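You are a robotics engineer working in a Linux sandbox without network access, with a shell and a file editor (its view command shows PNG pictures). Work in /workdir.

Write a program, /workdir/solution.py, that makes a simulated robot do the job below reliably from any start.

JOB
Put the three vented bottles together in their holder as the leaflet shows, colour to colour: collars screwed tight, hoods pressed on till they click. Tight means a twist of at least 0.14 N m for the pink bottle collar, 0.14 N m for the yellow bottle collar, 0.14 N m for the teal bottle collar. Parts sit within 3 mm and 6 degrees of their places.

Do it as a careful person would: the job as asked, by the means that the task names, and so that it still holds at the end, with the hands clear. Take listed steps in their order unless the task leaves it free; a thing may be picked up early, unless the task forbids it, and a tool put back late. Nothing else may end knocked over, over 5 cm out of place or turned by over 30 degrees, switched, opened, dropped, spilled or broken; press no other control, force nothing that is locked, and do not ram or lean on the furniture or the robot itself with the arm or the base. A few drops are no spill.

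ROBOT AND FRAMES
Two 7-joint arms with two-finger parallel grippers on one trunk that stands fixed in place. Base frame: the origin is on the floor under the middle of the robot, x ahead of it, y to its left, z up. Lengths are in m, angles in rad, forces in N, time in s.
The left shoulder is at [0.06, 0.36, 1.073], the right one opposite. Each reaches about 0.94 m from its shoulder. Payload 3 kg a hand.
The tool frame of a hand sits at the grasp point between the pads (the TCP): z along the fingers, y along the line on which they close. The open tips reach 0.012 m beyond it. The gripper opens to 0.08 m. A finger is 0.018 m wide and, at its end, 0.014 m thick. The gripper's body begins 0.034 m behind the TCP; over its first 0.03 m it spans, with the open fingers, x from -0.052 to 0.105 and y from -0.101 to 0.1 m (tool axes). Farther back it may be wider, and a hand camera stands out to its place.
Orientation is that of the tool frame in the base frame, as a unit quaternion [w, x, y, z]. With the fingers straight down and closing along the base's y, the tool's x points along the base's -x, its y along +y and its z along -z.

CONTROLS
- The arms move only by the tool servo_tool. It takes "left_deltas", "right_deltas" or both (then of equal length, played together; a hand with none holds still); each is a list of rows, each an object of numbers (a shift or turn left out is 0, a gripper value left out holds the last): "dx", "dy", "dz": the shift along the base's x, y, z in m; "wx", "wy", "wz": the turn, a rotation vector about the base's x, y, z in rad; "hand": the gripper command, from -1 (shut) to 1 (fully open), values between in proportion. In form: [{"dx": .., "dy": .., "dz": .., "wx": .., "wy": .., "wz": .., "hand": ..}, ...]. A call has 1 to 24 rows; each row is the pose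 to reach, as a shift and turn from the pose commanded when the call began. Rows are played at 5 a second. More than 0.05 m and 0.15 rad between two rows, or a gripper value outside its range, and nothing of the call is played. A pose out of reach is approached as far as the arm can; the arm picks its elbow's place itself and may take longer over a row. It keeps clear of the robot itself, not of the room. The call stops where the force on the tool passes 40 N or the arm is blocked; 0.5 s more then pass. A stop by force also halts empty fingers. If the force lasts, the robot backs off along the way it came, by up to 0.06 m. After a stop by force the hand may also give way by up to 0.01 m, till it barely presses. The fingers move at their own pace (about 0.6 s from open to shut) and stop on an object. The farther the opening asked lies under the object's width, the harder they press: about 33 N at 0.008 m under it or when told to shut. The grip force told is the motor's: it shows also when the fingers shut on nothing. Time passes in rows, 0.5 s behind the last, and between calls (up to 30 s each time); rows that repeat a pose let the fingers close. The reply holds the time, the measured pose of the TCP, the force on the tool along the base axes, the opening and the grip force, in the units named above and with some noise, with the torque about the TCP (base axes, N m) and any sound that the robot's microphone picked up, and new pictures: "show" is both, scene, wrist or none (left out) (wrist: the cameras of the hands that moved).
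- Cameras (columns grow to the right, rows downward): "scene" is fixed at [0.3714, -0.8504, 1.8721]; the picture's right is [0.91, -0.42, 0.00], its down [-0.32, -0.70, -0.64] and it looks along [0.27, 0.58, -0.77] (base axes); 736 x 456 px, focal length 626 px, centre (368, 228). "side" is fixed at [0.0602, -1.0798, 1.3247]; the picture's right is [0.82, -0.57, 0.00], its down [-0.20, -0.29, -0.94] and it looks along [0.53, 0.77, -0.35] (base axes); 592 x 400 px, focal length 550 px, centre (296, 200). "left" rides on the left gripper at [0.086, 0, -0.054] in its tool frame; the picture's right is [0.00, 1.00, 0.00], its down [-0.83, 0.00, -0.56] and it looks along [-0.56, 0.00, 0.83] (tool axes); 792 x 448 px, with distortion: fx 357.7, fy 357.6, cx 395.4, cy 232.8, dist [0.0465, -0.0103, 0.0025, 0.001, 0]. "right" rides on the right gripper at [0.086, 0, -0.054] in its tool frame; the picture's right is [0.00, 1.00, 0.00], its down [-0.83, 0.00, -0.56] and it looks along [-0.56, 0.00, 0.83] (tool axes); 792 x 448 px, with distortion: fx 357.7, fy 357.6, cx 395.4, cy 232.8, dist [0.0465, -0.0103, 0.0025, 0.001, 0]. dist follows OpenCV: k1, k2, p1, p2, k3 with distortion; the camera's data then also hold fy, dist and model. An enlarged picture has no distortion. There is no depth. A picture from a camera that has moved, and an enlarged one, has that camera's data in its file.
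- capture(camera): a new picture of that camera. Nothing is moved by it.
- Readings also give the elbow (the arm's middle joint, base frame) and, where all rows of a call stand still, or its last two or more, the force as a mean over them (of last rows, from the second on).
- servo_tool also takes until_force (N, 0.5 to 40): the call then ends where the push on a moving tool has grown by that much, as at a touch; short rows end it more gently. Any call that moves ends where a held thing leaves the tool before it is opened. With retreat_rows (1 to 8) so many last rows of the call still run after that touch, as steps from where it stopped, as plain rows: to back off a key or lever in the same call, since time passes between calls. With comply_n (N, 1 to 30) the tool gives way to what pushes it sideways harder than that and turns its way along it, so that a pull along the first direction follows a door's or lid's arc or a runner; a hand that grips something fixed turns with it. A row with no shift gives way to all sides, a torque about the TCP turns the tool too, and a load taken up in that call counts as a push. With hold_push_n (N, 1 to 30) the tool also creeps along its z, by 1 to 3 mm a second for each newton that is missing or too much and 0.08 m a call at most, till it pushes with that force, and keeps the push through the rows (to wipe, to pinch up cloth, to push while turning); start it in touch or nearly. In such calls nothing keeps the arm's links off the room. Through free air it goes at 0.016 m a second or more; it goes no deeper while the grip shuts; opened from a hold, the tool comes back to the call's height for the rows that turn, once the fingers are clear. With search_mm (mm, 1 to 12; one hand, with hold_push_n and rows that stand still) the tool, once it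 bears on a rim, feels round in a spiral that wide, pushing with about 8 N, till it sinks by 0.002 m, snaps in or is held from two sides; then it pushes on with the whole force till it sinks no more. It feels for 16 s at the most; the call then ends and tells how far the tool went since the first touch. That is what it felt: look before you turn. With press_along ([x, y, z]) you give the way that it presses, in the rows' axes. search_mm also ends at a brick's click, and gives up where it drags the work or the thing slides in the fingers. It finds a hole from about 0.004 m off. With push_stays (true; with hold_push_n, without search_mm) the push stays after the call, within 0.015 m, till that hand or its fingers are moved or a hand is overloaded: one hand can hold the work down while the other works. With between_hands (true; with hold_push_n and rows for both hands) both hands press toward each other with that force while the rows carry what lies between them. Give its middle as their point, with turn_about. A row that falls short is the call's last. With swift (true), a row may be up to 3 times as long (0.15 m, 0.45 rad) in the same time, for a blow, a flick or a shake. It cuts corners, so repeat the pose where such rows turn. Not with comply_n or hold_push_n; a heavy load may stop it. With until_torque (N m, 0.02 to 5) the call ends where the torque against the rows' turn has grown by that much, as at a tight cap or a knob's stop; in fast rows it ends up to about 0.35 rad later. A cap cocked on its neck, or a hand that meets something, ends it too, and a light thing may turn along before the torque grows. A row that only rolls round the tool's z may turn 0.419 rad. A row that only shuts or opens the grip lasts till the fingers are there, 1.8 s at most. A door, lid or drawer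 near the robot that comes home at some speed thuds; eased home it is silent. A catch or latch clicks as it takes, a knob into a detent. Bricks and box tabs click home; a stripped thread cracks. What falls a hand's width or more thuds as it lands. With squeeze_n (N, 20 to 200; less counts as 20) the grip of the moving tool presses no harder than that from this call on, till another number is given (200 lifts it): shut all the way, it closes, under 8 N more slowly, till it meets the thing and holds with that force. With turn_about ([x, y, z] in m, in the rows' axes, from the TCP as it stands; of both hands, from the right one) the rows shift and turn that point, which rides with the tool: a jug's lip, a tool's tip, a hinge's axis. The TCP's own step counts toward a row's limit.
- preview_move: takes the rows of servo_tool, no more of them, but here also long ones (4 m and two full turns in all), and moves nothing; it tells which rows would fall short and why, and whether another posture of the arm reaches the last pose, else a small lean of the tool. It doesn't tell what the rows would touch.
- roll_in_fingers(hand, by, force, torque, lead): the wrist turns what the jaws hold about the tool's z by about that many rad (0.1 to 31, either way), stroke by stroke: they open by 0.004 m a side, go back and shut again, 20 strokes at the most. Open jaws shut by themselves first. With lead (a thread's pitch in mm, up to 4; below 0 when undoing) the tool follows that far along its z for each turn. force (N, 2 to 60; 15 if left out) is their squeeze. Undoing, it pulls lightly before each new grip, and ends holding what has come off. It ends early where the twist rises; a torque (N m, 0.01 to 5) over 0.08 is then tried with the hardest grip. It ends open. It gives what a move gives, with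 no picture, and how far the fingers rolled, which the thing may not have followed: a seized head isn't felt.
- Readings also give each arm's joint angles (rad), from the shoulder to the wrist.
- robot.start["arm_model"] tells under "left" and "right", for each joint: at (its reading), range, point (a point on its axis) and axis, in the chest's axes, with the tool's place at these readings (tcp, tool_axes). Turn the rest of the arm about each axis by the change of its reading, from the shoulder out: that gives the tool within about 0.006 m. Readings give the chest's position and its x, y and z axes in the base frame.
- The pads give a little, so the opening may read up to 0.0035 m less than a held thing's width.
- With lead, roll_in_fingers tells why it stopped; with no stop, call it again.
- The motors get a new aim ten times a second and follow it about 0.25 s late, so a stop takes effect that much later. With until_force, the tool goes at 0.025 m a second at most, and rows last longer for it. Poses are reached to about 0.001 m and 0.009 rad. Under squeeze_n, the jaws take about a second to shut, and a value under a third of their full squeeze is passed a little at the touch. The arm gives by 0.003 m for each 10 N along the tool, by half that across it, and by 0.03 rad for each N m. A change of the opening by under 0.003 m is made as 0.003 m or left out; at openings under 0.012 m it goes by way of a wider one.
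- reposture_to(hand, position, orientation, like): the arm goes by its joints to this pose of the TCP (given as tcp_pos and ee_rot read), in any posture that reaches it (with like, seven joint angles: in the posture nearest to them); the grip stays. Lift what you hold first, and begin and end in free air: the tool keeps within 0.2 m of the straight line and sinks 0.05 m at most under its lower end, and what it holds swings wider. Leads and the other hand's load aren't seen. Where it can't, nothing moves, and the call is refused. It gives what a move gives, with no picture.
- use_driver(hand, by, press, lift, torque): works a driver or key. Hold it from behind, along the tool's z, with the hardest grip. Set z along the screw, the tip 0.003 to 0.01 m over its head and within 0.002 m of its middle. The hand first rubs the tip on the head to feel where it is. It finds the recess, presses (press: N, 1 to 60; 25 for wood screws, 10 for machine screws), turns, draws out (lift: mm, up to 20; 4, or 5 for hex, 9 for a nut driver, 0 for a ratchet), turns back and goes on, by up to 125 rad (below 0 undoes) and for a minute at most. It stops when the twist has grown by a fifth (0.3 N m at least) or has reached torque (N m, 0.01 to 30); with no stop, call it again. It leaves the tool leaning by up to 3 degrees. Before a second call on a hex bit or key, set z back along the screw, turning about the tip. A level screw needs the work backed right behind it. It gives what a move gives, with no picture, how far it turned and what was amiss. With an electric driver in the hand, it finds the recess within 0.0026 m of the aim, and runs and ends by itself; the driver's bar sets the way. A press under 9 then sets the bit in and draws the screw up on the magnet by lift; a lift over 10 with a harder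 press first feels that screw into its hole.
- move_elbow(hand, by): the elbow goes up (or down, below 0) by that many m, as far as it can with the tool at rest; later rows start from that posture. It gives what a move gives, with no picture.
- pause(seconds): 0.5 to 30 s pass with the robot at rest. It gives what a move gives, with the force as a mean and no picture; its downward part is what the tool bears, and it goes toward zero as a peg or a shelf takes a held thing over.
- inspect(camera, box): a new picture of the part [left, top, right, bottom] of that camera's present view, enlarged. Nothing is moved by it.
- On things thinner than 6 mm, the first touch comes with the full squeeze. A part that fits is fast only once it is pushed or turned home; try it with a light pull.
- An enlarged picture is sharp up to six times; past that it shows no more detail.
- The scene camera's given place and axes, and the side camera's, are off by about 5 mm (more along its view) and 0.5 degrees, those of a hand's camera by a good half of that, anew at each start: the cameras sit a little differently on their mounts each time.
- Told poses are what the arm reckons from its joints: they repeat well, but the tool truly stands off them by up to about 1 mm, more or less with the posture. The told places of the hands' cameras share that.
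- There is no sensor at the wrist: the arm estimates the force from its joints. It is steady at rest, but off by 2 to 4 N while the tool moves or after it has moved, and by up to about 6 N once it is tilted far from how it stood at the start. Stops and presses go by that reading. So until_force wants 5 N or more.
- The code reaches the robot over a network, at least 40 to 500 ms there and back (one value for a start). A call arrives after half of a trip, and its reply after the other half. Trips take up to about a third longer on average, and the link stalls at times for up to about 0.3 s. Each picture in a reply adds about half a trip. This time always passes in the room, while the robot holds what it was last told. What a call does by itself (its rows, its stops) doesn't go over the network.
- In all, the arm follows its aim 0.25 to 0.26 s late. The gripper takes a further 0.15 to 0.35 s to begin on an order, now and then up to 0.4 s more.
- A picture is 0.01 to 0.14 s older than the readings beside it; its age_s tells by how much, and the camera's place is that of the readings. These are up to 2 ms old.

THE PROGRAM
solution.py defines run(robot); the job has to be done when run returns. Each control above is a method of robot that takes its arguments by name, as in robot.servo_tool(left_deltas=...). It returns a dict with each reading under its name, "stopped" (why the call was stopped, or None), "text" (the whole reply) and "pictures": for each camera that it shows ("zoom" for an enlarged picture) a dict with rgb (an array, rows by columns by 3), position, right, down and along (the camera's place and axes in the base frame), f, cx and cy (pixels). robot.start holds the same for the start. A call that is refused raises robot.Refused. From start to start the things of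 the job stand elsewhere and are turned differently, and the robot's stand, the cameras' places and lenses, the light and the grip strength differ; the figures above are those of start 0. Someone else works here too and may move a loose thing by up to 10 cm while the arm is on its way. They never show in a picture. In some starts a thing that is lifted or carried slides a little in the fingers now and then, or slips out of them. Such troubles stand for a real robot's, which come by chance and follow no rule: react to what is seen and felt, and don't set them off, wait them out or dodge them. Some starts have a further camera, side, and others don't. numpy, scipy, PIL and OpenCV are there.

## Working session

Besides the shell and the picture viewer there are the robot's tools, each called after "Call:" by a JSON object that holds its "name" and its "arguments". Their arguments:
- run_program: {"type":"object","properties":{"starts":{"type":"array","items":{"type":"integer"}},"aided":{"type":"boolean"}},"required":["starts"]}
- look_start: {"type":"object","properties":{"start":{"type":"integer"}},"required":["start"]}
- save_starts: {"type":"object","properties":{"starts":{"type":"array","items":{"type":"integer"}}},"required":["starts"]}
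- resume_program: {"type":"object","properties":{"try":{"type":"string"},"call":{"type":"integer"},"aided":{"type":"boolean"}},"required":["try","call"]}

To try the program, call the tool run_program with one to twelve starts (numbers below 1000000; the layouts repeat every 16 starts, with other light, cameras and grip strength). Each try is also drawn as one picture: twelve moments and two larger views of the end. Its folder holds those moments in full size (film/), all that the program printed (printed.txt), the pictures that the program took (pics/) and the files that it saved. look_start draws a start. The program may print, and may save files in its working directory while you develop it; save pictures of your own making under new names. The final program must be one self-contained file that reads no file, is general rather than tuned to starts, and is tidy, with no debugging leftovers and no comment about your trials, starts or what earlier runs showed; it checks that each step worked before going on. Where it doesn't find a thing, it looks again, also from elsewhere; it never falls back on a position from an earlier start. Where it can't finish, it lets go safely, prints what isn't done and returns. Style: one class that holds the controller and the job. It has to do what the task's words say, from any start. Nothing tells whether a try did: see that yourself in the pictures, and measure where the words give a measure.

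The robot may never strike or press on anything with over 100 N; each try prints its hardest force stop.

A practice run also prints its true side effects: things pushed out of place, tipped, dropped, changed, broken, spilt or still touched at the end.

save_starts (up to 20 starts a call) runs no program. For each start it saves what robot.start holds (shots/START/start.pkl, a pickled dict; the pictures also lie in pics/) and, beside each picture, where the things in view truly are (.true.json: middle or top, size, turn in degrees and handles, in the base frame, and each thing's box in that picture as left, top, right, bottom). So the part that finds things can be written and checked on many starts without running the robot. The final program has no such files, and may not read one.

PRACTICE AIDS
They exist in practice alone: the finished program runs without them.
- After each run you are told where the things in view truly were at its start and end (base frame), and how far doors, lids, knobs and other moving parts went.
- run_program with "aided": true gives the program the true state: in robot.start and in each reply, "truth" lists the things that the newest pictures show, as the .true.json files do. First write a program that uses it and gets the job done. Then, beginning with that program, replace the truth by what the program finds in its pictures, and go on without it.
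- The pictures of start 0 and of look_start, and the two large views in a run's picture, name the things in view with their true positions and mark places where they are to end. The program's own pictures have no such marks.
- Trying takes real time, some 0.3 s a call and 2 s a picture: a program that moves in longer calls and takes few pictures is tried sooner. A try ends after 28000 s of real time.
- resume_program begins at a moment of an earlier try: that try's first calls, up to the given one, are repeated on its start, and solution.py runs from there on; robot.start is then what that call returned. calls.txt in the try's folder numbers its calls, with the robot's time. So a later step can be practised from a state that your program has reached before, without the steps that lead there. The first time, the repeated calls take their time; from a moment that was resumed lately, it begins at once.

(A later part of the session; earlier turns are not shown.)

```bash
            if any(part is other for other in skip):
                continue
            for radius, bottom, top in PARTS[part.kind].bulk:
                ends = part.at + np.outer((bottom, top), part.axes[:, 2])
                if self.lean(part) < 0.3:
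                    boxes.append((*ends[1, :2], 0, 0, 0, radius, *ends[:, 2]))
                else:
                    x, y, _ = ends[1] - ends[0]
                    boxes.append((*ends.mean(axis=0)[:2], np.arctan2(y, x), np.hypot(x, y) / 2, 0, radius,
                                  0, ends[:, 2].max() + radius))
        return np.array(boxes)

    @staticmethod
    @cache
    def hand_hull(gap):
        """Points on the fingers, body, camera and wrist, in tool axes."""
        points = [(x, side * (gap / 2 + y * (0.014 + 0.0004 * (12 - 1000 * z) * (z < 0))), z)
                  for side in (-1, 1) for x in (-0.009, 0.009) for y in (0, 0.5, 1)
                  for z in np.linspace(0.012, -0.03, 8)]
        points += [(x, y, -0.034) for x in np.linspace(-0.03, 0.03, 5) for y in np.linspace(-0.1, 0.1, 15)]
        points += [(x, y, -0.036) for x in (-0.052, 0.06, 0.075, 0.09, 0.105) for y in np.linspace(-0.025, 0.025, 4)]
        points += [(x, y, -0.064) for x in (-0.052, 0.105) for y in (-0.025, 0, 0.025)]
        points += [(0.06 * np.cos(turn), 0.06 * np.sin(turn), z) for z in (-0.12, -0.18, -0.24) for turn in range(6)]
        return np.array(points)

    @staticmethod
    def clearance(points, boxes):
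        """Least distance from the points to the boxes; negative inside one."""
        low, high = points.min(axis=0) - 0.05, points.max(axis=0) + 0.05
        reach = (np.hypot(boxes[:, 3], boxes[:, 4]) + boxes[:, 5])[:, None]
        near = ((boxes[:, :2] + reach > low[:2]) & (boxes[:, :2] - reach < high[:2])).all(axis=1)
        x, y, yaw, half_x, half_y, radius, bottom, top = boxes[near].T
        dx, dy, z = points[:, :1] - x, points[:, 1:2] - y, points[:, 2:]
        along = np.abs(dx * np.cos(yaw) + dy * np.sin(yaw)) - half_x
        across = np.abs(dy * np.cos(yaw) - dx * np.sin(yaw)) - half_y
        aside = np.where((along < 0) & (across < 0), np.maximum(along, across),
                         np.hypot(np.maximum(along, 0), np.maximum(across, 0))) - radius
        return np.maximum(aside, np.maximum(z - top, bottom - z)).min(initial=1.0)

    def slack(self, hand, point, axes):
        """How far the arm is from full stretch in this pose."""
        lever = self.shoulder[hand] - point + WRIST_BACK * axes[:, 2]
        along = lever @ axes[:, 2]
        return ARM_LENGTH - np.hypot(np.linalg.norm(lever - along * axes[:, 2]) - WRIST_ASIDE, along)

    def grasp_point(self, part, yaw, tilt):
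        """The TCP that puts the pads on a part's axis, their corners no lower along it than when upright."""
        axes, axis = self.attitude(yaw, tilt), part.axes[:, 2]
        height = PARTS[part.kind].grip + 0.006 * (abs(axis @ axes[:, 2]) - 1) + 0.009 * abs(axis @ axes[:, 0])
        return part.at + height * axis - 0.006 * axes[:, 2]

    def pose_cost(self, hand, point, axes, gap, boxes):
        """What speaks against a pose and the way to it along the fingers: stretch and tight places."""
        slack = self.slack(hand, point, axes)
        if slack < 0.005:
            return np.inf
        hull = self.hand_hull(gap) @ axes.T + point
        room = self.clearance(np.concatenate([hull - back * axes[:, 2] for back in (0, 0.02, 0.045, 0.075)]), boxes)
        if room < 0.001:
            return np.inf
        return (max(0.03 - slack, 0) / 0.018) ** 2 + (max(0.0065 - room, 0) / 0.003) ** 2

    def stance(self, hand, part, slant, boxes):
        """The best yaw and tilt in which a hand takes a part with its fingers aslant to the part's axis."""
        lean, heading = self.lean(part), np.arctan2(part.axes[1, 2], part.axes[0, 2])
        low, high = self.bearing(hand, part.at) + np.array(YAW_RANGE[hand])
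        if lean < 0.05:
            choices = [(yaw, slant) for yaw in np.arange(low, high + 0.01, 0.1)]
        else:
            choices = [(self.unwind(hand, part.at, heading), slant - lean),
                       (self.unwind(hand, part.at, heading + np.pi), slant + lean)]
        best = Record(cost=np.inf)
        for yaw, tilt in sorted(choices, key=lambda choice: abs(choice[0])):
            cost = 0.25 * abs(yaw) + 0.5 * (tilt / 0.26) ** 2
            if cost < best.cost and low <= yaw <= high + 0.01 and abs(tilt) < 1.1:
                cost += self.pose_cost(hand, self.grasp_point(part, yaw, tilt), self.attitude(yaw, tilt),
                                       PARTS[part.kind].gap, boxes)
                if cost < best.cost:
                    best = Record(cost=cost, yaw=yaw, tilt=tilt)
        return best

    def plan(self, kind):
        """The next carry of a step: straight to a well, or first to where both hands reach."""
        loose = [part for part in self.parts if part.kind == kind and part.well is None]
        wells = self.open_wells(kind)
        spot = self.free_spot() if kind != "vent" else None
        places = {index: (part, [part]) for index, part in enumerate(loose)}
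        places.update({well: (self.thing(kind, None, self.seat(kind, well)), self.stack(well)) for well in wells})
        places["spot"] = (self.thing(kind, None, spot), [])

        @cache
        def stance(place, hand, slant):
            return self.stance(hand, places[place][0], slant, self.obstacles(places[place][1]))

        def carry(start, end):
            best = Record(cost=1e3)
            for slant, hand in product(TILTS, HANDS):
                if 0.5 * (slant / 0.26) ** 2 < best.cost and stance(start, hand, slant).cost < best.cost:
                    pick, put = stance(start, hand, slant), stance(end, hand, slant)
                    if pick.cost + put.cost < best.cost:
                        best = Record(cost=pick.cost + put.cost, hand=hand, pick=pick, put=put,
                                      goal=places[end][0].at, well=None if end == "spot" else end)
            return best

        plans = {}
        for (index, part), well in product(enumerate(loose), wells):
            if part.colour in (None, well):
                plan = carry(index, well)
                if plan.cost > 2.0 and spot is not None and np.linalg.norm(spot - part.at) > 0.01:
                    relay = carry(index, "spot")
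                    relay.cost += carry("spot", well).cost + 2.0
                    plan = min(plan, relay, key=lambda option: option.cost)
                plan.part, plans[index, well] = part, plan
        count = len({well for _, well in plans}) if loose[0].colour else min(len(loose), len(wells))
        matchings = [[plans.get(pair) for pair in zip(order, chosen)]
                     for order in permutations(range(len(loose)), count) for chosen in permutations(wells, count)]
        matching = min((m for m in matchings if all(m)), key=lambda m: sum(plan.cost for plan in m))
        return min(matching, key=lambda option: option.cost)

    def open_wells(self, kind):
        """The wells that wait for a part of this kind."""
        return [well for well in COLOURS if len(self.stack(well)) == STEPS.index(kind)]

    def free_spot(self):
        """A free place on the table in front of the holder, where both hands reach."""
        boxes = self.obstacles()[1:]
        spots = [self.on_holder(back, left, 0.0) for back in (-0.125, -0.16) for left in np.linspace(-0.08, 0.08, 9)]
        spots = [spot for spot in spots if self.clearance(spot[None] + 0.003 * UP, boxes) > 0.05]
        return min(spots, key=lambda spot: abs(spot[1]) - 3 * spot[0], default=None)

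    def plan_strokes(self, collar):
        """Hand, tilt and range of yaw for the longest easy strokes round a collar."""
        boxes, best = self.obstacles(self.stack(collar.well)), Record(cost=np.inf)
        for tilt, hand in product(np.radians([0, 3, 6, 9, 12, 16, 20]), HANDS):
            if 8 * tilt + 1 > best.cost:
                break
            yaws = self.bearing(hand, collar.at) + np.arange(YAW_RANGE[hand][0], YAW_RANGE[hand][1] + 0.01, 0.1)
            costs = np.array([self.pose_cost(hand, self.grasp_point(collar, yaw, tilt), self.attitude(yaw, tilt),
                                             PARTS["collar"].gap, boxes) for yaw in yaws])
            for low in range(len(yaws)):
                for high in range(low + 6, min(low + 27, len(yaws))):
                    cost = (costs[low:high + 1].max() + 8 * tilt + 3.0 / (yaws[high] - yaws[low])
                            + 0.2 * abs(yaws[high] + yaws[low]))
                    if cost < best.cost:
                        best = Record(cost=cost, hand=hand, tilt=tilt, start=yaws[high], end=yaws[low])
        if best.cost == np.inf:
            raise Setback("no hand can turn it")
        return best

EOF
cat > skills.py <<'EOF'
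    # ------------------------------------------------------------------ skills

    def holds(self, hand, part):
        low, high = PARTS[part.kind].held
        return low < self.opening(hand) < high and self.readings[hand + "_grasp_force"] > 3

    def view_from(self, hand, point, yaw, tilt, back, gap=None):
        """Stand back from a TCP position along the fingers and take a picture."""
        self.travel(hand, point - back * self.attitude(yaw, tilt)[:, 2], yaw, tilt, gap)
        return self.look(hand)

    def reach_for(self, hand, part, yaw, tilt):
        """Bring the open jaws round a part, feeling the last of the way."""
        point, along = self.grasp_point(part, yaw, tilt), self.attitude(yaw, tilt)[:, 2]
        if (self.move(hand, (point - 0.055 * along, yaw, tilt))
                or self.move(hand, (point, yaw, tilt), step=0.005, until_force=7)):
            raise Setback("the fingers met something")

    def let_go(self, hand, part):
        """Open the jaws and draw the fingers back from a part."""
        self.jaws(hand, max(PARTS[part.kind].gap, min(self.opening(hand) + 0.008, 0.08)))
        self.shift(hand, -0.07 * self.aim[hand][1][:, 2], step=0.02)

    def note_grip(self, plan, view, held):
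        """Keep a held part's pose in the axes of the tool."""
        point, axes = view.tool
        plan.offset, plan.turn = axes.T @ (held.at - point), axes.T @ held.axes

    def pick(self, plan):
        hand, part, yaw, tilt = plan.hand, plan.part, plan.pick.yaw, plan.pick.tilt
        shape, planned = PARTS[part.kind], part.at.copy()
        view = self.view_from(hand, self.grasp_point(part, yaw, tilt), yaw, tilt, 0.075, shape.gap)
        if not self.spot(view, part) or np.linalg.norm(part.at - planned) > 0.008:
            raise Setback("it is not where it was")
        self.reach_for(hand, part, yaw, tilt)
        self.jaws(hand, 0.0, squeeze_n=shape.squeeze)
        if not self.holds(hand, part):
            raise Setback("the jaws missed it")
        view = self.look(hand)
        jaw = view.tool[1][:, 1]
        held = self.thing(part.kind, part.colour, part.at - jaw * (jaw @ (part.at - view.tool[0])), part.axes)
        if part.kind == "teat":
            held.axes = (np.eye(3) + min(self.opening(hand) / 0.0098 - 1, 0) * np.outer(jaw, jaw)) @ held.axes
        found = self.fit([view], held, self.freedom(0.001, lean=0.003, squash=0.05), 10)
        self.note_grip(plan, view, found if found.support > 0.4 else held)
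        self.note("pick", found=found, held=held, plan=plan)
        stopped = self.shift(hand, 0.012 * UP, step=0.006)
        if stopped:
            raise Setback(stopped)

    def spot_held(self, view, plan):
        """See whether and how the part still sits in the fingers."""
        point, axes = view.tool
        held = self.thing(plan.part.kind, plan.part.colour, point + axes @ plan.offset, axes @ plan.turn)
        held.bare = True
        slides = np.zeros((6, 7))
        slides[:3, :3] = (axes * (0.002, 0.0005, 0.002)).T
        slides[3, :6] = 0.04 * np.r_[np.cross(axes[:, 1], held.at - point), axes[:, 1]]
        slides[4, :6] = 0.005 * np.r_[np.cross(axes[:, 0], held.at - point), axes[:, 0]]
        slides[5, 6] = 0.004
        found = self.fit([view], held, slides, 12)
        if found.support < 0.6 or np.linalg.norm(found.at - held.at) > 0.002:
            again = self.fit([view], self.fit([view], held, slides * np.c_[[4, 1, 4, 5, 4, 1]], 40), slides, 8)
            found = max(found, again, key=lambda fit: fit.support)
        self.note("held", found=found, held=held, plan=plan)
        if found.support < 0.35:
            raise Setback("it is not to be seen in the fingers")
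        self.note_grip(plan, view, found)

    def spot_seat(self, view, kind, well):
        """Where a part is to end: in its well, or on the axis of what is there already."""
        before = self.holder
        if not self.track_holder(view):
            raise Setback("the holder is not to be seen")
        goal, stack = self.seat(kind, well), self.stack(well)
        for part in self.parts:
            if part.well:
                part.at = part.at + self.seat(kind, part.well) - self.on_holder(
                    WELL_BACK, self.slots[part.well], PARTS[kind].seat, before)
        if stack:
            base = next(part for part in stack if part.kind == ("collar" if kind == "hood" else "bottle"))
            found = self.fit([view], base, self.freedom(0.001), 6)
            if found.support > 0.4 and np.linalg.norm((found.at - goal)[:2]) < 0.003:
                base.at = found.at
            goal[:2] = base.at[:2]
        return goal

    def put(self, plan):
        """Carry the held part over its goal, aim by the picture and lower it."""
        hand, part, yaw, tilt = plan.hand, plan.part, plan.put.yaw, plan.put.tilt
        for _ in range(4):
            point = plan.goal - self.attitude(yaw, tilt) @ plan.offset
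            view = self.view_from(hand, point, yaw, tilt, max(TABLE + TRAVEL - point[2], 0.08) / np.cos(tilt / 2))
            if not self.holds(hand, part):
                raise Setback("it left the fingers")
            self.spot_held(view, plan)
            if plan.well:
                plan.goal = self.spot_seat(view, part.kind, plan.well)
            upright = np.arctan2(-plan.turn[0, 2], -plan.turn[2, 2])
            if abs(upright - tilt) > 0.025:
                tilt = np.clip(upright, -1.1, 1.1)
            if self.lower(plan, yaw, tilt):
                return
            self.shift(hand, (PARTS[part.kind].entry + 0.01) * UP, step=0.015)
        raise Setback("it does not go down")

    def lower(self, plan, yaw, tilt):
        """Set the held part down by feel; says whether it got as far as it should."""
        hand, kind = plan.hand, plan.part.kind
        point = plan.goal - self.attitude(yaw, tilt) @ plan.offset
        entry = point + (PARTS[kind].entry + 0.008) * UP
        stopped = self.move(hand, (np.r_[point[:2], max(self.aim[hand][0][2], entry[2])], yaw, tilt), (entry, yaw, tilt))
        if stopped:
            raise Setback(stopped)
        self.clicked = False
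        self.move(hand, (point - 0.004 * UP, yaw, tilt), step=0.005, until_force=6)
        short = self.pose(hand)[0][2] - point[2]
        self.note("lower", short=short, plan=plan)
        if not self.holds(hand, plan.part):
            raise Setback("it left the fingers")
        return short < {"teat": 0.013, "bottle": 0.025}.get(kind, 0.003) if plan.well else short < 0.004

    def press(self, hand):
        """Push the held hood down till it clicks."""
        for push in (9, 16, 23, 30, 30):
            if not self.clicked:
                self.servo(hand, [self.aim[hand]] * 5, 0.0, hold_push_n=push, press_along=[0, 0, -1], squeeze_n=200)
                self.note("press", push=push, clicked=self.clicked)
        return self.clicked

    def is_seated(self, view, part, well):
        """Whether a view shows the part straight and down on its seat; if so it joins that stack."""
        goal = self.spot_seat(view, part.kind, well)
        found = self.fit([view], self.thing(part.kind, part.colour, goal), self.freedom(0.002, 0.001, 0.03), 12)
        self.note("seated", found=found, goal=goal)
        if (found.support < 0.45 or np.linalg.norm((found.at - goal)[:2]) > 0.0025
                or abs(found.at[2] - goal[2]) > 0.0025 or self.lean(found) > 0.09):
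            return False
        part.at, part.axes, part.well, part.bare = np.r_[found.at[:2], goal[2]], np.eye(3), well, False
        return True

    def carry(self, plan):
        """Take a part to its goal and see that it stays there."""
        hand, part = plan.hand, plan.part
        self.take_turn(hand)
        self.pick(plan)
        self.put(plan)
        part.at, part.axes, part.bare = plan.goal, np.eye(3), False
        part.fast = bool(plan.well) and part.kind == "hood" and self.press(hand)
        self.let_go(hand, part)
        view = self.look(hand)
        if not (self.is_seated(view, part, plan.well) if plan.well else self.spot(view, part)):
            raise Setback("it did not stay as it was put")

    def screw(self, collar):
        """Run a collar down its thread and tighten it, pushing the bottle down so that it doesn't spin."""
        plan = self.plan_strokes(collar)
        hand, tilt, gap = plan.hand, plan.tilt, PARTS["collar"].gap
        self.note("strokes", plan=plan)
        self.take_turn(hand)
        middle = np.clip(0.0, plan.end, plan.start)
        view = self.view_from(hand, self.grasp_point(collar, middle, tilt), middle, tilt, 0.07, gap)
        target = self.thing("collar", collar.colour, self.spot_seat(view, "collar", collar.well) - 0.001 * UP)

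        def around(yaw):
            return self.grasp_point(target, yaw, tilt), yaw, tilt

        self.move(hand, (around(plan.start)[0] - 0.07 * self.attitude(plan.start, tilt)[:, 2], plan.start, tilt))
        self.reach_for(hand, target, plan.start, tilt)
        turned, stops = 0.0, 0
        for _ in range(24):
            self.jaws(hand, 0.0, squeeze_n=200)
            if not self.holds(hand, collar):
                raise Setback("the jaws missed it")
            firm = turned > 6.5
            while stops < 2 and self.angles(hand)[0] - plan.end > 0.3:
                for force in (5, 11, 17) if firm else (4, 8):
                    push = dict(hold_push_n=force, press_along=[0, 0, -1])
                    self.servo(hand, [self.aim[hand]] * 2, **push)
                start = self.angles(hand)[0]
                yaws = np.linspace(start, plan.end, int((start - plan.end) / (0.09 if firm else 0.14)) + 2)[1:25]
                drift = self.aim[hand][0] - around(start)[0]
                stopped = self.servo(hand, [(around(yaw)[0] + drift, self.attitude(yaw, tilt)) for yaw in yaws],
                                     until_torque=0.24 if firm else 0.5, **push)["stopped"]
                stroke = start - self.angles(hand)[0]
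                turned += stroke
                stops = (stops + 1 if stroke < 0.4 else 1) if stopped else 0
                self.note("stroke", turned=turned, stops=stops)
            if stops == 2 or turned > 16:
                break
            self.jaws(hand, gap)
            self.move(hand, *[around(yaw) for yaw in np.linspace(self.angles(hand)[0], plan.start, 8)[1:]])
        self.let_go(hand, collar)
        view = self.view_from(hand, self.grasp_point(target, middle, tilt), middle, tilt, 0.07)
        goal = self.spot_seat(view, "collar", collar.well) - COLLAR_TRAVEL * UP
        found = self.fit([view], self.thing("collar", collar.colour, goal), self.freedom(0.0005, 0.003, 0.02), 12)
        self.note("screwed", found=found, goal=goal)
        collar.at = np.r_[found.at[:2], goal[2]]
        collar.fast = stops == 2 and found.support > 0.45 and found.at[2] - goal[2] < 0.002

    # ----------------------------------------------------------------- the job

    def recover(self, plan):
        """After a setback: free the hand safely and find the part again."""
        hand, part = plan.hand, plan.part
        if self.holds(hand, part) and hasattr(plan, "offset"):
            spot = self.free_spot() if part.kind != "vent" else None
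            back = Record(**{**vars(plan), "well": None, "goal": part.at if spot is None else spot})
            self.put(back)
            part.at, part.axes = back.goal, np.eye(3)
        elif hasattr(plan, "offset"):
            part.at = self.aim[hand][0].copy()
        self.let_go(hand, part)
        for well in self.open_wells(part.kind):
            if part.colour in (None, well) and np.linalg.norm((part.at - self.seat(part.kind, well))[:2]) < 0.05:
                if self.is_seated(self.view_of(hand, self.seat(part.kind, well), 0.17, tilt=0.1), part, well):
                    return
        if not self.relocate(part):
            raise Setback(f"a {part.kind} is lost")

    def do_step(self, kind):
        for _ in range(12):
            if not self.open_wells(kind) or not any(part.kind == kind and part.well is None for part in self.parts):
                return
            plan = self.plan(kind)
            self.note("plan", plan=plan)
            if plan.cost >= 1e3:
                raise Setback(f"no hand can carry a {kind}")
            try:
                self.carry(plan)
                if kind == "collar" and plan.well:
                    self.screw(plan.part)
            except Setback as trouble:
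                self.note("SETBACK", why=str(trouble)[:90])
                self.recover(plan)

    def run(self):
        try:
            self.survey()
            self.note("survey")
            for kind in STEPS:
                self.do_step(kind)
        except Setback as trouble:
            print("Not done:", trouble)
        for hand in HANDS:
            self.park(hand)

EOF
cat > log.py <<'EOF'

import pickle,traceback,time as _time
OUT=[]
_print=print
def say(*a): OUT.append(' '.join(map(str,a))+'\n')
def short(s): return '' if not s else ('TORQUE' if 'torque grew' in s else 'TOUCH' if 'as was asked' in s else s[:100])
NAMES={'bottle':'vented','vent':'vent tube','teat':'teat','collar':'collar','hood':'hood'}
LIFT={'bottle':0.043,'vent':-0.017,'teat':0.017,'collar':0.0108,'hood':0.018}
mm=lambda a:'('+' '.join('%.1f'%x for x in np.ravel(a)*1000)+')'
class Logged(BottleJob):
    log=None; truth=None; lasthand='left'; lastreply=None
    def true(self,p):
        c=[(np.array(t['centre'])-LIFT[p.kind]*p.axes[:,2],t) for t in self.truth or [] if NAMES[p.kind] in t['name'] and (p.colour is None or p.colour in t['name'])]
        if not c: return ''
        a,t=min(c,key=lambda x:np.linalg.norm(x[0]-p.at)); return f"err{mm(p.at-a)} tt{t['tilt']}"
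    def note(self,tag,**k):
        h=self.lasthand; r=self.readings; out=[]; f=k.get('found'); p=k.get('plan')
        if tag=='survey':
            out=[f"holder {self.holder.round(4)} n={len(self.parts)} mounts {[mm(m) for m in self.mounts.values()]} trays",*[f"{t.at[:2].round(3)} {np.arctan2(t.axes[1,0],t.axes[0,0]):.3f} s{t.support:.2f}" for t in self.trays],'rack',mm([(q.at-self.rack.at)@self.rack.axes[:,1] for q in self.parts if q.kind=='vent'])]
            self.truth=self.robot.start.get('truth'); out+=['\n  ',' '.join(q.kind[0]+self.true(q)[3:-4] for q in self.parts)] if self.truth else []
        elif tag=='plan':
            out=[p.part.colour,p.part.kind,p.part.at.round(3),'lean%.2f'%self.lean(p.part),'c%.1f'%p.cost]+([p.hand,'->',p.well,'pick %.2f %.2f put %.2f %.2f'%(p.pick.yaw,p.pick.tilt,p.put.yaw,p.put.tilt)] if p.cost<1e3 else [])
        elif tag=='strokes': out=[p.hand,'%.2f %.2f..%.2f'%(p.tilt,p.start,p.end)]
        else:
            if f is not None:
                ref=k['held'].at if 'held' in k else k['goal']; d=f.at-ref
                if 'held' in k: d=self.pose(p.hand)[1].T@d
                out+=[f"d{mm(d)} lean{self.lean(f):.3f} det{np.linalg.det(f.axes):.2f} s{f.support:.2f}/{f.seen:.2f}",self.true(f)]
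            out+=[f"{n}={np.round(v,4) if isinstance(v,(float,np.ndarray)) else v}" for n,v in k.items() if n not in('found','held','plan','goal')]
            if tag in('lower','stroke','press','pick'): out.append(f"F{r[h+'_wrist_force']} z{r[h+'_tcp_pos'][2]} o{r[h+'_opening']} g{r[h+'_grasp_force']} {short(self.lastreply['stopped'])}")
        say(f"[{r['clock']:.0f}]",tag,*out)
    def servo(self,hand,poses,gap=None,**o):
        self.lasthand=hand
        r=self.lastreply=super().servo(hand,poses,gap,**o)
        ex=[l for l in r['text'].split('\n') if l and not l.startswith(('left','right','chest','clock','stop','truth'))]
        if ex or (r['stopped'] and 'asked' not in r['stopped']): say(f"[{r['clock']:.0f}] !!",hand,r[hand+'_tcp_pos'],r[hand+'_opening'],[e[:150] for e in ex],short(r['stopped']))
        return r
    def read_view(self,hand,picture):
        if self.log is None: self.log=[]
        p=dict(picture); p['rgb']=cv2.imencode('.jpg',p['rgb'][...,::-1],[cv2.IMWRITE_JPEG_QUALITY,96,cv2.IMWRITE_JPEG_SAMPLING_FACTOR,cv2.IMWRITE_JPEG_SAMPLING_FACTOR_444])[1]
        self.truth=self.readings.get('truth')
        state=pickle.dumps({k:getattr(self,k) for k in('mounts','gains','holder','slots','trays','rack','parts')})
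        self.log.append(dict(hand=hand,pic=p,pose=self.pose(hand),opening=self.opening(hand),truth=self.truth,clock=self.readings['clock'],state=state,stack=[f.name for f in traceback.extract_stack()[-7:-2]]))
        return super().read_view(hand,picture)
    def dump(self):
        pickle.dump(dict(log=self.log or []),open('log.pkl','wb')); open('out.txt','w').write(''.join(OUT))
def run(robot):
    job=JOB(robot)
    try: job.run()
    except Exception: say(traceback.format_exc()); print('CRASH')
    finally: say('cpu',_time.process_time()); job.dump()
JOB=Logged
EOF
cat > build.sh <<'EOF'
#!/bin/bash
# build.sh [extra.py]  -> dev build with logging
cd /workdir/dev
python3 - "$@" <<'PY'
import sys
s=open('head.py').read().replace('\n\nclass Setback','\n'+open('vconst.py').read()+'\nclass Setback')
for p in ('motion','vision','survey','plan','skills'): s+=open(p+'.py').read()
open('core.py','w').write(s)
s+=open('log.py').read()
for p in sys.argv[1:]: s+=open(p).read()
open('../solution.py','w').write(s)
PY
python3 -m pyflakes ../solution.py 2>/dev/null || python3 -m py_compile ../solution.py
EOF
chmod +x build.sh; ./build.sh; wc -l core.py
```

```text
1111 core.py
```

Call:
{"name": "run_program", "arguments": {"starts": [12], "aided": true}}

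```text
start 12: the program ran to its end; ended at 871 s after 441 calls; force stops 0; side effects: none; picture: runs/012_start12/film.png
truly, at the start (base frame, m): bamboo bottle holder middle [0.711, 0.042, 0.758], turned -90.0 degrees; pink vented bottle middle [0.681, 0.282, 0.787], turned -90.0 degrees; blue vent tube middle [0.596, -0.183, 0.78], turned -90.0 degrees; latex teat middle [0.596, -0.258, 0.761], turned -90.0 degrees; yellow vented bottle middle [0.766, 0.282, 0.787], turned -90.0 degrees; blue vent tube middle [0.681, -0.183, 0.78], turned -90.0 degrees; latex teat middle [0.681, -0.258, 0.761], turned -90.0 degrees; teal vented bottle middle [0.596, 0.282, 0.787], turned -90.0 degrees; blue vent tube middle [0.766, -0.183, 0.78], turned -90.0 degrees; latex teat middle [0.766, -0.258, 0.761], turned -90.0 degrees; pink bottle collar middle [0.766, -0.336, 0.755], turned -135.0 degrees; pink bottle hood middle [0.766, 0.375, 0.762], turned -135.0 degrees; yellow bottle collar middle [0.596, -0.336, 0.755], turned -135.0 degrees; yellow bottle hood middle [0.681, 0.375, 0.762], turned -135.0 degrees; teal bottle collar middle [0.681, -0.336, 0.755], turned -135.0 degrees; teal bottle hood middle [0.596, 0.375, 0.762], turned -135.0 degrees
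truly, at the end (base frame, m): bamboo bottle holder middle [0.712, 0.042, 0.758], turned -90.0 degrees; pink vented bottle middle [0.724, 0.133, 0.791], turned 101.0 degrees; blue vent tube middle [0.724, 0.132, 0.816], turned 101.0 degrees; latex teat middle [0.724, 0.133, 0.853], turned 113.0 degrees; yellow vented bottle middle [0.723, 0.042, 0.791], turned -160.0 degrees; blue vent tube middle [0.723, 0.042, 0.816], turned -152.0 degrees; latex teat middle [0.723, 0.042, 0.853], turned -152.0 degrees; teal vented bottle middle [0.724, -0.048, 0.791], turned -103.0 degrees; blue vent tube middle [0.724, -0.048, 0.816], turned -107.0 degrees; latex teat middle [0.724, -0.048, 0.853], turned -110.0 degrees; pink bottle collar middle [0.724, 0.133, 0.836], turned -85.0 degrees; pink bottle hood middle [0.724, 0.133, 0.859], turned 180.0 degrees; yellow bottle collar middle [0.723, 0.042, 0.836], turned 34.0 degrees; yellow bottle hood middle [0.723, 0.042, 0.859], turned -93.0 degrees; teal bottle collar middle [0.724, -0.048, 0.836], turned -36.0 degrees; teal bottle hood middle [0.724, -0.048, 0.859], turned -94.0 degrees
```

```bash
cd /workdir; cat runs/012*/out.txt | cut -c1-330
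```

```text
[81] survey holder [ 0.711   0.042  -0.0034] n=15 mounts ['(2.4 -2.0 -3.3 1.6 -3.0 4.8)', '(-3.8 0.4 1.8 -2.0 -0.7 -3.8)'] trays [ 0.679 -0.259] -0.002 s0.75 [0.681 0.328] -0.001 s0.51 rack (-0.1 0.0 0.2) 
   h(0.1 0.5 0.1) h(0.4 0.6 -0.0) h(0.5 0.9 -0.2) v(-0.2 -0.7 0.0) v(-0.3 -0.4 0.0) t(-0.4 -0.7 -0.1) v(-0.1 -0.5 0.1) t(-0.6 -0.5 -0.1) c(-0.8 -0.5 -0.4) t(0.1 -0.3 -0.1) c(-0.7 -0.7 -0.0) c(-0.9 -0.6 -0.1) b(0.3 0.5 -0.1) b(0.3 0.6 -0.1) b(0.3 0.4 -0.4)
[81] plan pink bottle [0.681 0.283 0.744] lean0.00 c0.0 left -> pink pick -0.02 0.00 put -0.03 0.00
[91] pick d(0.4 0.4 -0.0) lean0.001 det1.00 s0.93/1.00 err(0.0 -0.1 -0.0) tt0 F[-0.1, 1.2, -0.3] z0.8298 o0.0394 g27.4 
[96] held d(1.1 -0.1 0.2) lean0.012 det1.00 s0.87/1.00 err(-0.9 0.7 -0.4) tt0
[101] lower short=0.0002 F[1.0, 1.5, -0.4] z0.8342 o0.0394 g27.6 TOUCH
[104] seated d(-1.0 -0.1 -0.4) lean0.002 det1.00 s0.71/1.00 err(0.3 0.8 -0.4) tt0
[104] plan yellow bottle [0.766 0.282 0.744] lean0.00 c0.0 left -> yellow pick -0.01 0.00 put -0.05 0.00
[114] pick d(0.1 0.3 0.0) lean0.001 det1.00 s0.84/1.00 err(-0.3 0.4 -0.0) tt0 F[0.1, 1.5, -0.2] z0.8302 o0.0394 g27.9 
[118] held d(0.7 0.1 -0.5) lean0.017 det1.00 s0.91/1.00 err(-0.8 -0.2 -1.1) tt0
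[124] lower short=0.0004 F[0.6, 1.1, 0.3] z0.8341 o0.0394 g27.2 TOUCH
[127] seated d(-0.5 -0.2 -0.4) lean0.001 det1.00 s0.76/1.00 err(-0.3 0.2 -0.4) tt0
[127] plan teal bottle [0.596 0.282 0.744] lean0.00 c0.0 left -> teal pick -0.04 0.00 put 0.05 0.00
[137] pick d(0.3 0.3 0.0) lean0.001 det1.00 s0.89/1.00 err(-0.2 0.0 -0.0) tt0 F[2.0, 1.6, -0.1] z0.8297 o0.0394 g27.5 
[142] held d(1.2 -0.7 0.7) lean0.009 det1.00 s0.86/1.00 err(-0.4 0.1 -0.3) tt0
[147] lower short=-0.0004 F[0.5, 0.9, -0.1] z0.834 o0.0394 g27.3 TOUCH
[150] seated d(0.8 -0.1 -0.6) lean0.015 det1.00 s0.60/1.00 err(0.5 0.6 -0.6) tt0
[150] plan None vent [ 0.766 -0.184  0.797] lean0.00 c0.2 right -> teal pick 0.05 0.00 put 0.04 0.00
[166] pick d(-0.4 0.0 0.0) lean0.000 det0.98 s0.89/0.57 err(0.1 -0.1 0.1) tt0 F[0.0, -1.2, 1.4] z0.8142 o0.0172 g21.6 
[171] held d(-0.2 0.3 -0.3) lean0.012 det0.98 s0.84/0.68 err(0.2 0.0 -0.8) tt0
[176] lower short=-0.0009 F[0.0, -1.1, 4.9] z0.8499 o0.0172 g22.1 
[180] seated d(-0.4 -0.3 0.0) lean0.002 det1.00 s0.99/1.00 err(0.0 -0.2 1.0) tt0
[180] plan None vent [ 0.681 -0.184  0.797] lean0.00 c0.3 right -> yellow pick -0.02 0.00 put 0.05 0.00
[190] pick d(0.3 -0.3 0.0) lean0.000 det0.98 s0.89/0.57 err(-0.5 0.0 0.0) tt0 F[-0.2, -1.1, 0.2] z0.8135 o0.0172 g23.0 
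[195] held d(-0.2 -0.3 0.1) lean0.012 det0.98 s0.93/0.67 err(0.2 -0.6 -0.3) tt0
[200] lower short=-0.0008 F[-1.5, -1.9, 5.5] z0.8497 o0.0172 g22.3 
[204] seated d(-0.2 0.6 0.1) lean0.001 det1.00 s1.00/1.00 err(-0.9 -0.6 1.1) tt0
[204] plan None vent [ 0.596 -0.183  0.797] lean0.00 c0.3 left -> pink pick 0.01 0.00 put -0.03 0.00
[220] pick d(0.1 0.4 0.0) lean0.000 det0.97 s0.93/0.57 err(0.1 -0.2 -1.0) tt0 F[0.4, 1.3, 0.4] z0.8135 o0.0172 g23.0 
[225] held d(-0.6 0.6 0.5) lean0.022 det0.97 s0.83/0.68 err(1.1 -0.2 -0.4) tt0
[231] lower short=-0.0017 F[0.3, 1.2, 4.6] z0.8493 o0.0172 g23.0 
[234] seated d(-0.3 -0.2 0.0) lean0.001 det1.00 s1.00/1.00 err(-0.1 0.2 1.0) tt0
[234] plan None teat [ 0.766 -0.258  0.744] lean0.00 c0.1 right -> teal pick 0.04 0.00 put 0.04 0.00
[249] pick d(-0.5 -0.3 0.0) lean0.001 det0.69 s0.65/0.63 err(0.1 -0.2 0.0) tt0 F[0.1, -1.7, 0.8] z0.7786 o0.0066 g27.6 
[254] held d(1.6 0.2 -0.1) lean0.019 det0.69 s0.82/0.64 err(-1.3 -0.9 1.4) tt0
[258] lower short=0.0113 F[-0.7, -0.8, -0.6] z0.8818 o0.0066 g27.9 TOUCH
[261] seated d(-0.3 0.7 0.3) lean0.007 det1.00 s0.89/1.00 err(-0.0 -0.2 0.3) tt0
[261] plan None teat [ 0.681 -0.259  0.744] lean0.00 c0.1 right -> yellow pick -0.04 0.00 put 0.04 0.00
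[271] pick d(0.5 0.1 0.0) lean0.001 det0.72 s0.78/0.64 err(-0.7 -0.3 0.0) tt0 F[1.1, -1.6, -0.8] z0.7789 o0.007 g17.7 
[277] held d(0.5 0.3 -0.4) lean0.004 det0.72 s0.84/0.64 err(-0.9 -0.2 0.8) tt0
[281] lower short=0.0112 F[0.2, 0.0, 0.3] z0.8817 o0.007 g18.0 TOUCH
[284] seated d(0.1 0.6 0.4) lean0.005 det1.00 s0.91/1.00 err(-0.6 -0.7 0.4) tt0
[284] plan None teat [ 0.595 -0.259  0.744] lean0.00 c1.1 right -> pink pick 0.09 0.26 put 0.24 0.26
[296] pick d(0.9 -0.3 -0.3) lean0.001 det0.67 s0.80/0.71 err(-0.9 -0.5 0.0) tt1 F[-1.4, -1.4, 4.4] z0.7817 o0.0062 g32.8 
[303] held d(-1.5 -0.8 -0.2) lean0.071 det0.67 s0.47/0.70 err(-0.2 -0.3 0.5) tt1
[303] SETBACK why=the holder is not to be seen
[306] held d(1.6 0.3 0.0) lean0.060 det0.67 s0.72/0.74 err(-1.3 -0.8 -0.0) tt1
[312] lower short=0.0004 F[0.1, -1.6, 0.8] z0.778 o0.0062 g33.4 TOUCH
[322] plan None teat [0.586 0.004 0.744] lean0.00 c0.0 left -> pink pick 0.00 0.00 put -0.03 0.00
[332] pick d(0.6 0.5 -0.0) lean0.001 det0.69 s0.84/0.64 err(-0.6 -0.1 0.0) tt0 F[0.5, 2.0, 0.2] z0.7742 o0.0066 g24.4 
[337] held d(0.0 -0.1 -0.6) lean0.003 det0.69 s0.86/0.62 err(-0.8 0.4 0.8) tt0
[340] lower short=0.0105 F[1.6, -0.6, -0.1] z0.8801 o0.0094 g37.2 TOUCH
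[343] seated d(-0.5 -0.4 -0.1) lean0.009 det1.00 s0.92/1.00 err(0.8 -0.3 -0.1) tt0
[343] plan teal collar [ 0.68  -0.337  0.744] lean0.00 c0.3 right -> teal pick 1.14 0.00 put 0.04 0.00
[358] pick d(-0.1 0.8 -0.0) lean0.000 det1.00 s0.85/0.50 err(-1.0 -0.3 -0.2) tt0 F[1.3, -1.3, 0.6] z0.7601 o0.0499 g28.2 
[365] held d(-0.4 -0.6 0.2) lean0.012 det1.00 s0.82/0.50 err(-1.1 -0.3 -0.3) tt0
[371] lower short=0.0001 F[-0.6, 0.1, 1.2] z0.8454 o0.0499 g28.7 TOUCH
[374] seated d(0.2 0.0 0.3) lean0.013 det1.00 s0.92/1.00 err(-0.8 0.2 0.1) tt0
[374] strokes right 0.00 1.44..-1.16
[392] stroke turned=2.5997 stops=0 F[-0.6, 0.1, 8.6] z0.8426 o0.0491 g46.9 
[408] stroke turned=5.2066 stops=0 F[0.6, 0.1, 7.5] z0.8365 o0.0507 g47.6 
[424] stroke turned=7.8018 stops=0 F[1.1, 1.4, 8.2] z0.8375 o0.0503 g47.2 
[443] stroke turned=9.4373 stops=1 F[-1.2, -0.3, 1.5] z0.8394 o0.0499 g47.7 TORQUE
[449] stroke turned=9.825 stops=2 F[0.4, -0.9, 1.3] z0.8394 o0.0499 g47.0 TORQUE
[454] screwed d(-0.1 -0.0 0.2) lean0.005 det1.00 s0.90/1.00 err(-0.2 -0.8 -0.0) tt0
[454] plan yellow collar [ 0.595 -0.337  0.744] lean0.00 c3.0 right -> yellow pick -0.96 0.00 put 0.04 0.00
[465] pick d(0.6 -0.4 -0.0) lean0.000 det0.99 s0.93/0.53 err(-0.7 0.1 -0.2) tt0 F[-0.1, -0.4, 1.6] z0.7599 o0.0499 g26.4 
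[472] held d(0.7 -0.1 -0.4) lean0.003 det0.99 s0.82/0.53 err(-1.2 -0.6 0.0) tt0
[477] lower short=0.0011 F[-0.2, -1.2, 1.4] z0.8456 o0.0499 g26.4 TOUCH
[480] seated d(0.0 -0.0 0.6) lean0.011 det1.00 s0.98/1.00 err(-0.5 -0.5 0.4) tt0
[480] strokes left 0.00 1.15..-1.45
[507] stroke turned=2.597 stops=0 F[0.2, 1.5, 7.6] z0.843 o0.0503 g46.5 
[523] stroke turned=5.1867 stops=0 F[-1.2, -0.6, 7.5] z0.8372 o0.0511 g47.1 
[538] stroke turned=7.788 stops=0 F[-0.1, -2.0, 9.4] z0.8378 o0.0495 g46.5 
[557] stroke turned=9.5858 stops=1 F[0.8, 0.3, 1.4] z0.8392 o0.0491 g46.9 TORQUE
[564] stroke turned=10.3833 stops=0 F[-5.9, 2.4, 16.4] z0.8392 o0.0491 g46.7 
[578] stroke turned=10.6422 stops=1 F[2.5, 1.4, 0.0] z0.8348 o0.0511 g47.1 TORQUE
[583] stroke turned=10.6592 stops=2 F[1.1, 1.4, 1.0] z0.8349 o0.0511 g46.9 TORQUE
[589] screwed d(-0.1 0.0 0.3) lean0.007 det1.00 s0.90/1.00 err(-0.4 0.7 0.1) tt0
[589] plan pink collar [ 0.765 -0.337  0.744] lean0.00 c5.5 right -> pink pick -0.67 0.44 put 0.04 0.44
[604] pick d(-0.4 -0.6 0.2) lean0.001 det1.00 s0.88/0.77 err(-0.6 0.6 -0.2) tt0 F[0.5, -0.9, 2.5] z0.7629 o0.0499 g27.4 
[611] held d(-0.3 0.0 0.2) lean0.009 det1.00 s0.82/0.76 err(-0.4 -0.0 -0.0) tt0
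[611] SETBACK why=the holder is not to be seen
[614] held d(0.0 0.0 0.0) lean0.010 det1.00 s0.85/0.78 err(-0.3 -0.8 -0.6) tt0
[620] lower short=-0.0003 F[0.5, -1.6, 2.2] z0.7587 o0.0499 g27.0 TOUCH
[631] plan pink collar [0.587 0.003 0.743] lean0.00 c0.0 left -> pink pick 0.00 0.00 put -0.03 0.00
[641] pick d(0.3 0.6 -0.0) lean0.000 det1.00 s0.98/0.56 err(0.2 0.5 -0.2) tt0 F[0.6, 1.8, -0.4] z0.7562 o0.0503 g28.1 
[646] held d(-0.1 -0.1 0.1) lean0.015 det1.00 s0.91/0.56 err(-0.1 -0.4 -0.3) tt0
[651] lower short=0.0004 F[1.8, 2.3, 1.1] z0.8457 o0.0503 g28.3 TOUCH
[654] seated d(0.0 0.2 0.5) lean0.008 det1.00 s0.94/1.00 err(-0.0 -0.2 0.3) tt0
[654] strokes left 0.00 1.27..-1.33
[673] stroke turned=2.6024 stops=0 F[0.6, 1.8, 7.3] z0.8432 o0.0503 g46.8 
[688] stroke turned=5.202 stops=0 F[1.8, -2.2, 9.5] z0.8393 o0.0503 g46.9 
[704] stroke turned=7.8089 stops=0 F[0.4, -1.5, 8.7] z0.8388 o0.0495 g46.5 
[723] stroke turned=9.4516 stops=1 F[1.8, 0.9, 1.3] z0.8384 o0.0491 g46.9 TORQUE
[730] stroke turned=10.4117 stops=0 F[-4.4, -2.0, 18.0] z0.838 o0.0491 g47.3 
[749] stroke turned=11.7771 stops=1 F[0.8, 1.0, 2.3] z0.8345 o0.0507 g46.9 TORQUE
[756] stroke turned=12.2528 stops=1 F[1.5, 0.9, 2.3] z0.8341 o0.0507 g47.1 TORQUE
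[761] stroke turned=12.4179 stops=2 F[0.1, 0.3, 1.0] z0.8342 o0.0507 g47.2 TORQUE
[766] screwed d(-0.1 0.0 0.3) lean0.006 det1.00 s0.91/1.00 err(-0.3 0.6 0.1) tt0
[766] plan yellow hood [0.681 0.376 0.744] lean0.00 c0.2 left -> yellow pick -0.77 0.00 put -0.05 0.00
[777] pick d(-0.0 0.6 0.0) lean0.000 det0.98 s0.89/0.36 err(0.4 0.3 0.0) tt0 F[1.3, 0.7, 0.6] z0.7619 o0.0484 g16.9 
[783] held d(-0.0 -0.3 0.4) lean0.010 det0.97 s0.98/0.36 err(0.2 0.4 -0.1) tt0
[788] lower short=-0.0001 F[0.0, 0.7, 1.8] z0.8607 o0.0499 g23.7 TOUCH
[790] press push=9 clicked=False F[-3.0, 1.8, 9.8] z0.8604 o0.0495 g45.2 
[791] press push=16 clicked=False F[-3.3, 2.0, 15.5] z0.8603 o0.0495 g45.3 
[793] press push=23 clicked=False F[-5.3, 3.0, 23.3] z0.8598 o0.0495 g46.1 
[795] !! left [0.7256, 0.0412, 0.8587] 0.0495 ['heard: snap'] 
[795] press push=30 clicked=True F[-6.8, 3.6, 28.5] z0.8587 o0.0495 g46.0 
[799] seated d(-1.6 0.1 -0.7) lean0.005 det1.00 s0.69/1.00 err(-1.0 0.8 0.8) tt0
[799] plan teal hood [0.596 0.376 0.744] lean0.00 c0.3 left -> teal pick -0.77 0.00 put -0.05 0.00
[810] pick d(-0.2 0.5 0.0) lean0.000 det0.98 s0.98/0.36 err(-0.4 0.3 0.0) tt0 F[2.0, 1.0, 0.5] z0.7619 o0.0484 g17.6 
[817] held d(-0.0 -0.4 0.5) lean0.007 det0.98 s0.89/0.35 err(-0.1 0.4 -0.2) tt0
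[822] lower short=-0.0005 F[2.3, 0.4, 0.3] z0.8604 o0.0499 g20.8 TOUCH
[823] press push=9 clicked=False F[1.1, 1.1, 8.9] z0.8602 o0.0495 g45.3 
[825] press push=16 clicked=False F[-1.6, 1.9, 16.1] z0.86 o0.0495 g45.5 
[827] !! left [0.7239, -0.0488, 0.8589] 0.0495 ['heard: snap'] 
[827] press push=23 clicked=True F[-4.7, 2.8, 22.8] z0.8589 o0.0495 g44.7 
[831] seated d(-1.5 -0.1 -0.6) lean0.009 det1.00 s0.52/1.00 err(-2.9 0.2 0.9) tt0
[831] plan pink hood [0.766 0.376 0.744] lean0.00 c0.4 left -> pink pick 0.72 0.00 put -0.03 0.00
[844] pick d(0.9 0.1 0.0) lean0.000 det0.97 s0.98/0.37 err(-0.1 -0.7 -0.0) tt0 F[1.1, 2.0, 1.8] z0.7629 o0.048 g16.7 
[849] held d(-0.9 0.2 0.2) lean0.003 det0.97 s0.96/0.38 err(0.5 0.3 -0.5) tt0
[854] lower short=0.0 F[0.3, 1.1, 0.1] z0.8616 o0.0491 g22.8 TOUCH
[856] press push=9 clicked=False F[-1.4, 0.9, 8.6] z0.8613 o0.0488 g45.6 
[858] press push=16 clicked=False F[-4.0, 0.9, 16.7] z0.8612 o0.0488 g45.3 
[860] press push=23 clicked=False F[-4.9, 1.1, 23.0] z0.8609 o0.0488 g45.3 
[862] !! left [0.7263, 0.1317, 0.8587] 0.0488 ['heard: snap'] 
[862] press push=30 clicked=True F[-6.6, 1.8, 30.5] z0.8587 o0.0488 g44.5 
[865] seated d(-1.5 0.1 -0.6) lean0.006 det1.00 s0.69/1.00 err(-1.3 -0.4 0.9) tt0
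cpu 21.795682737
```

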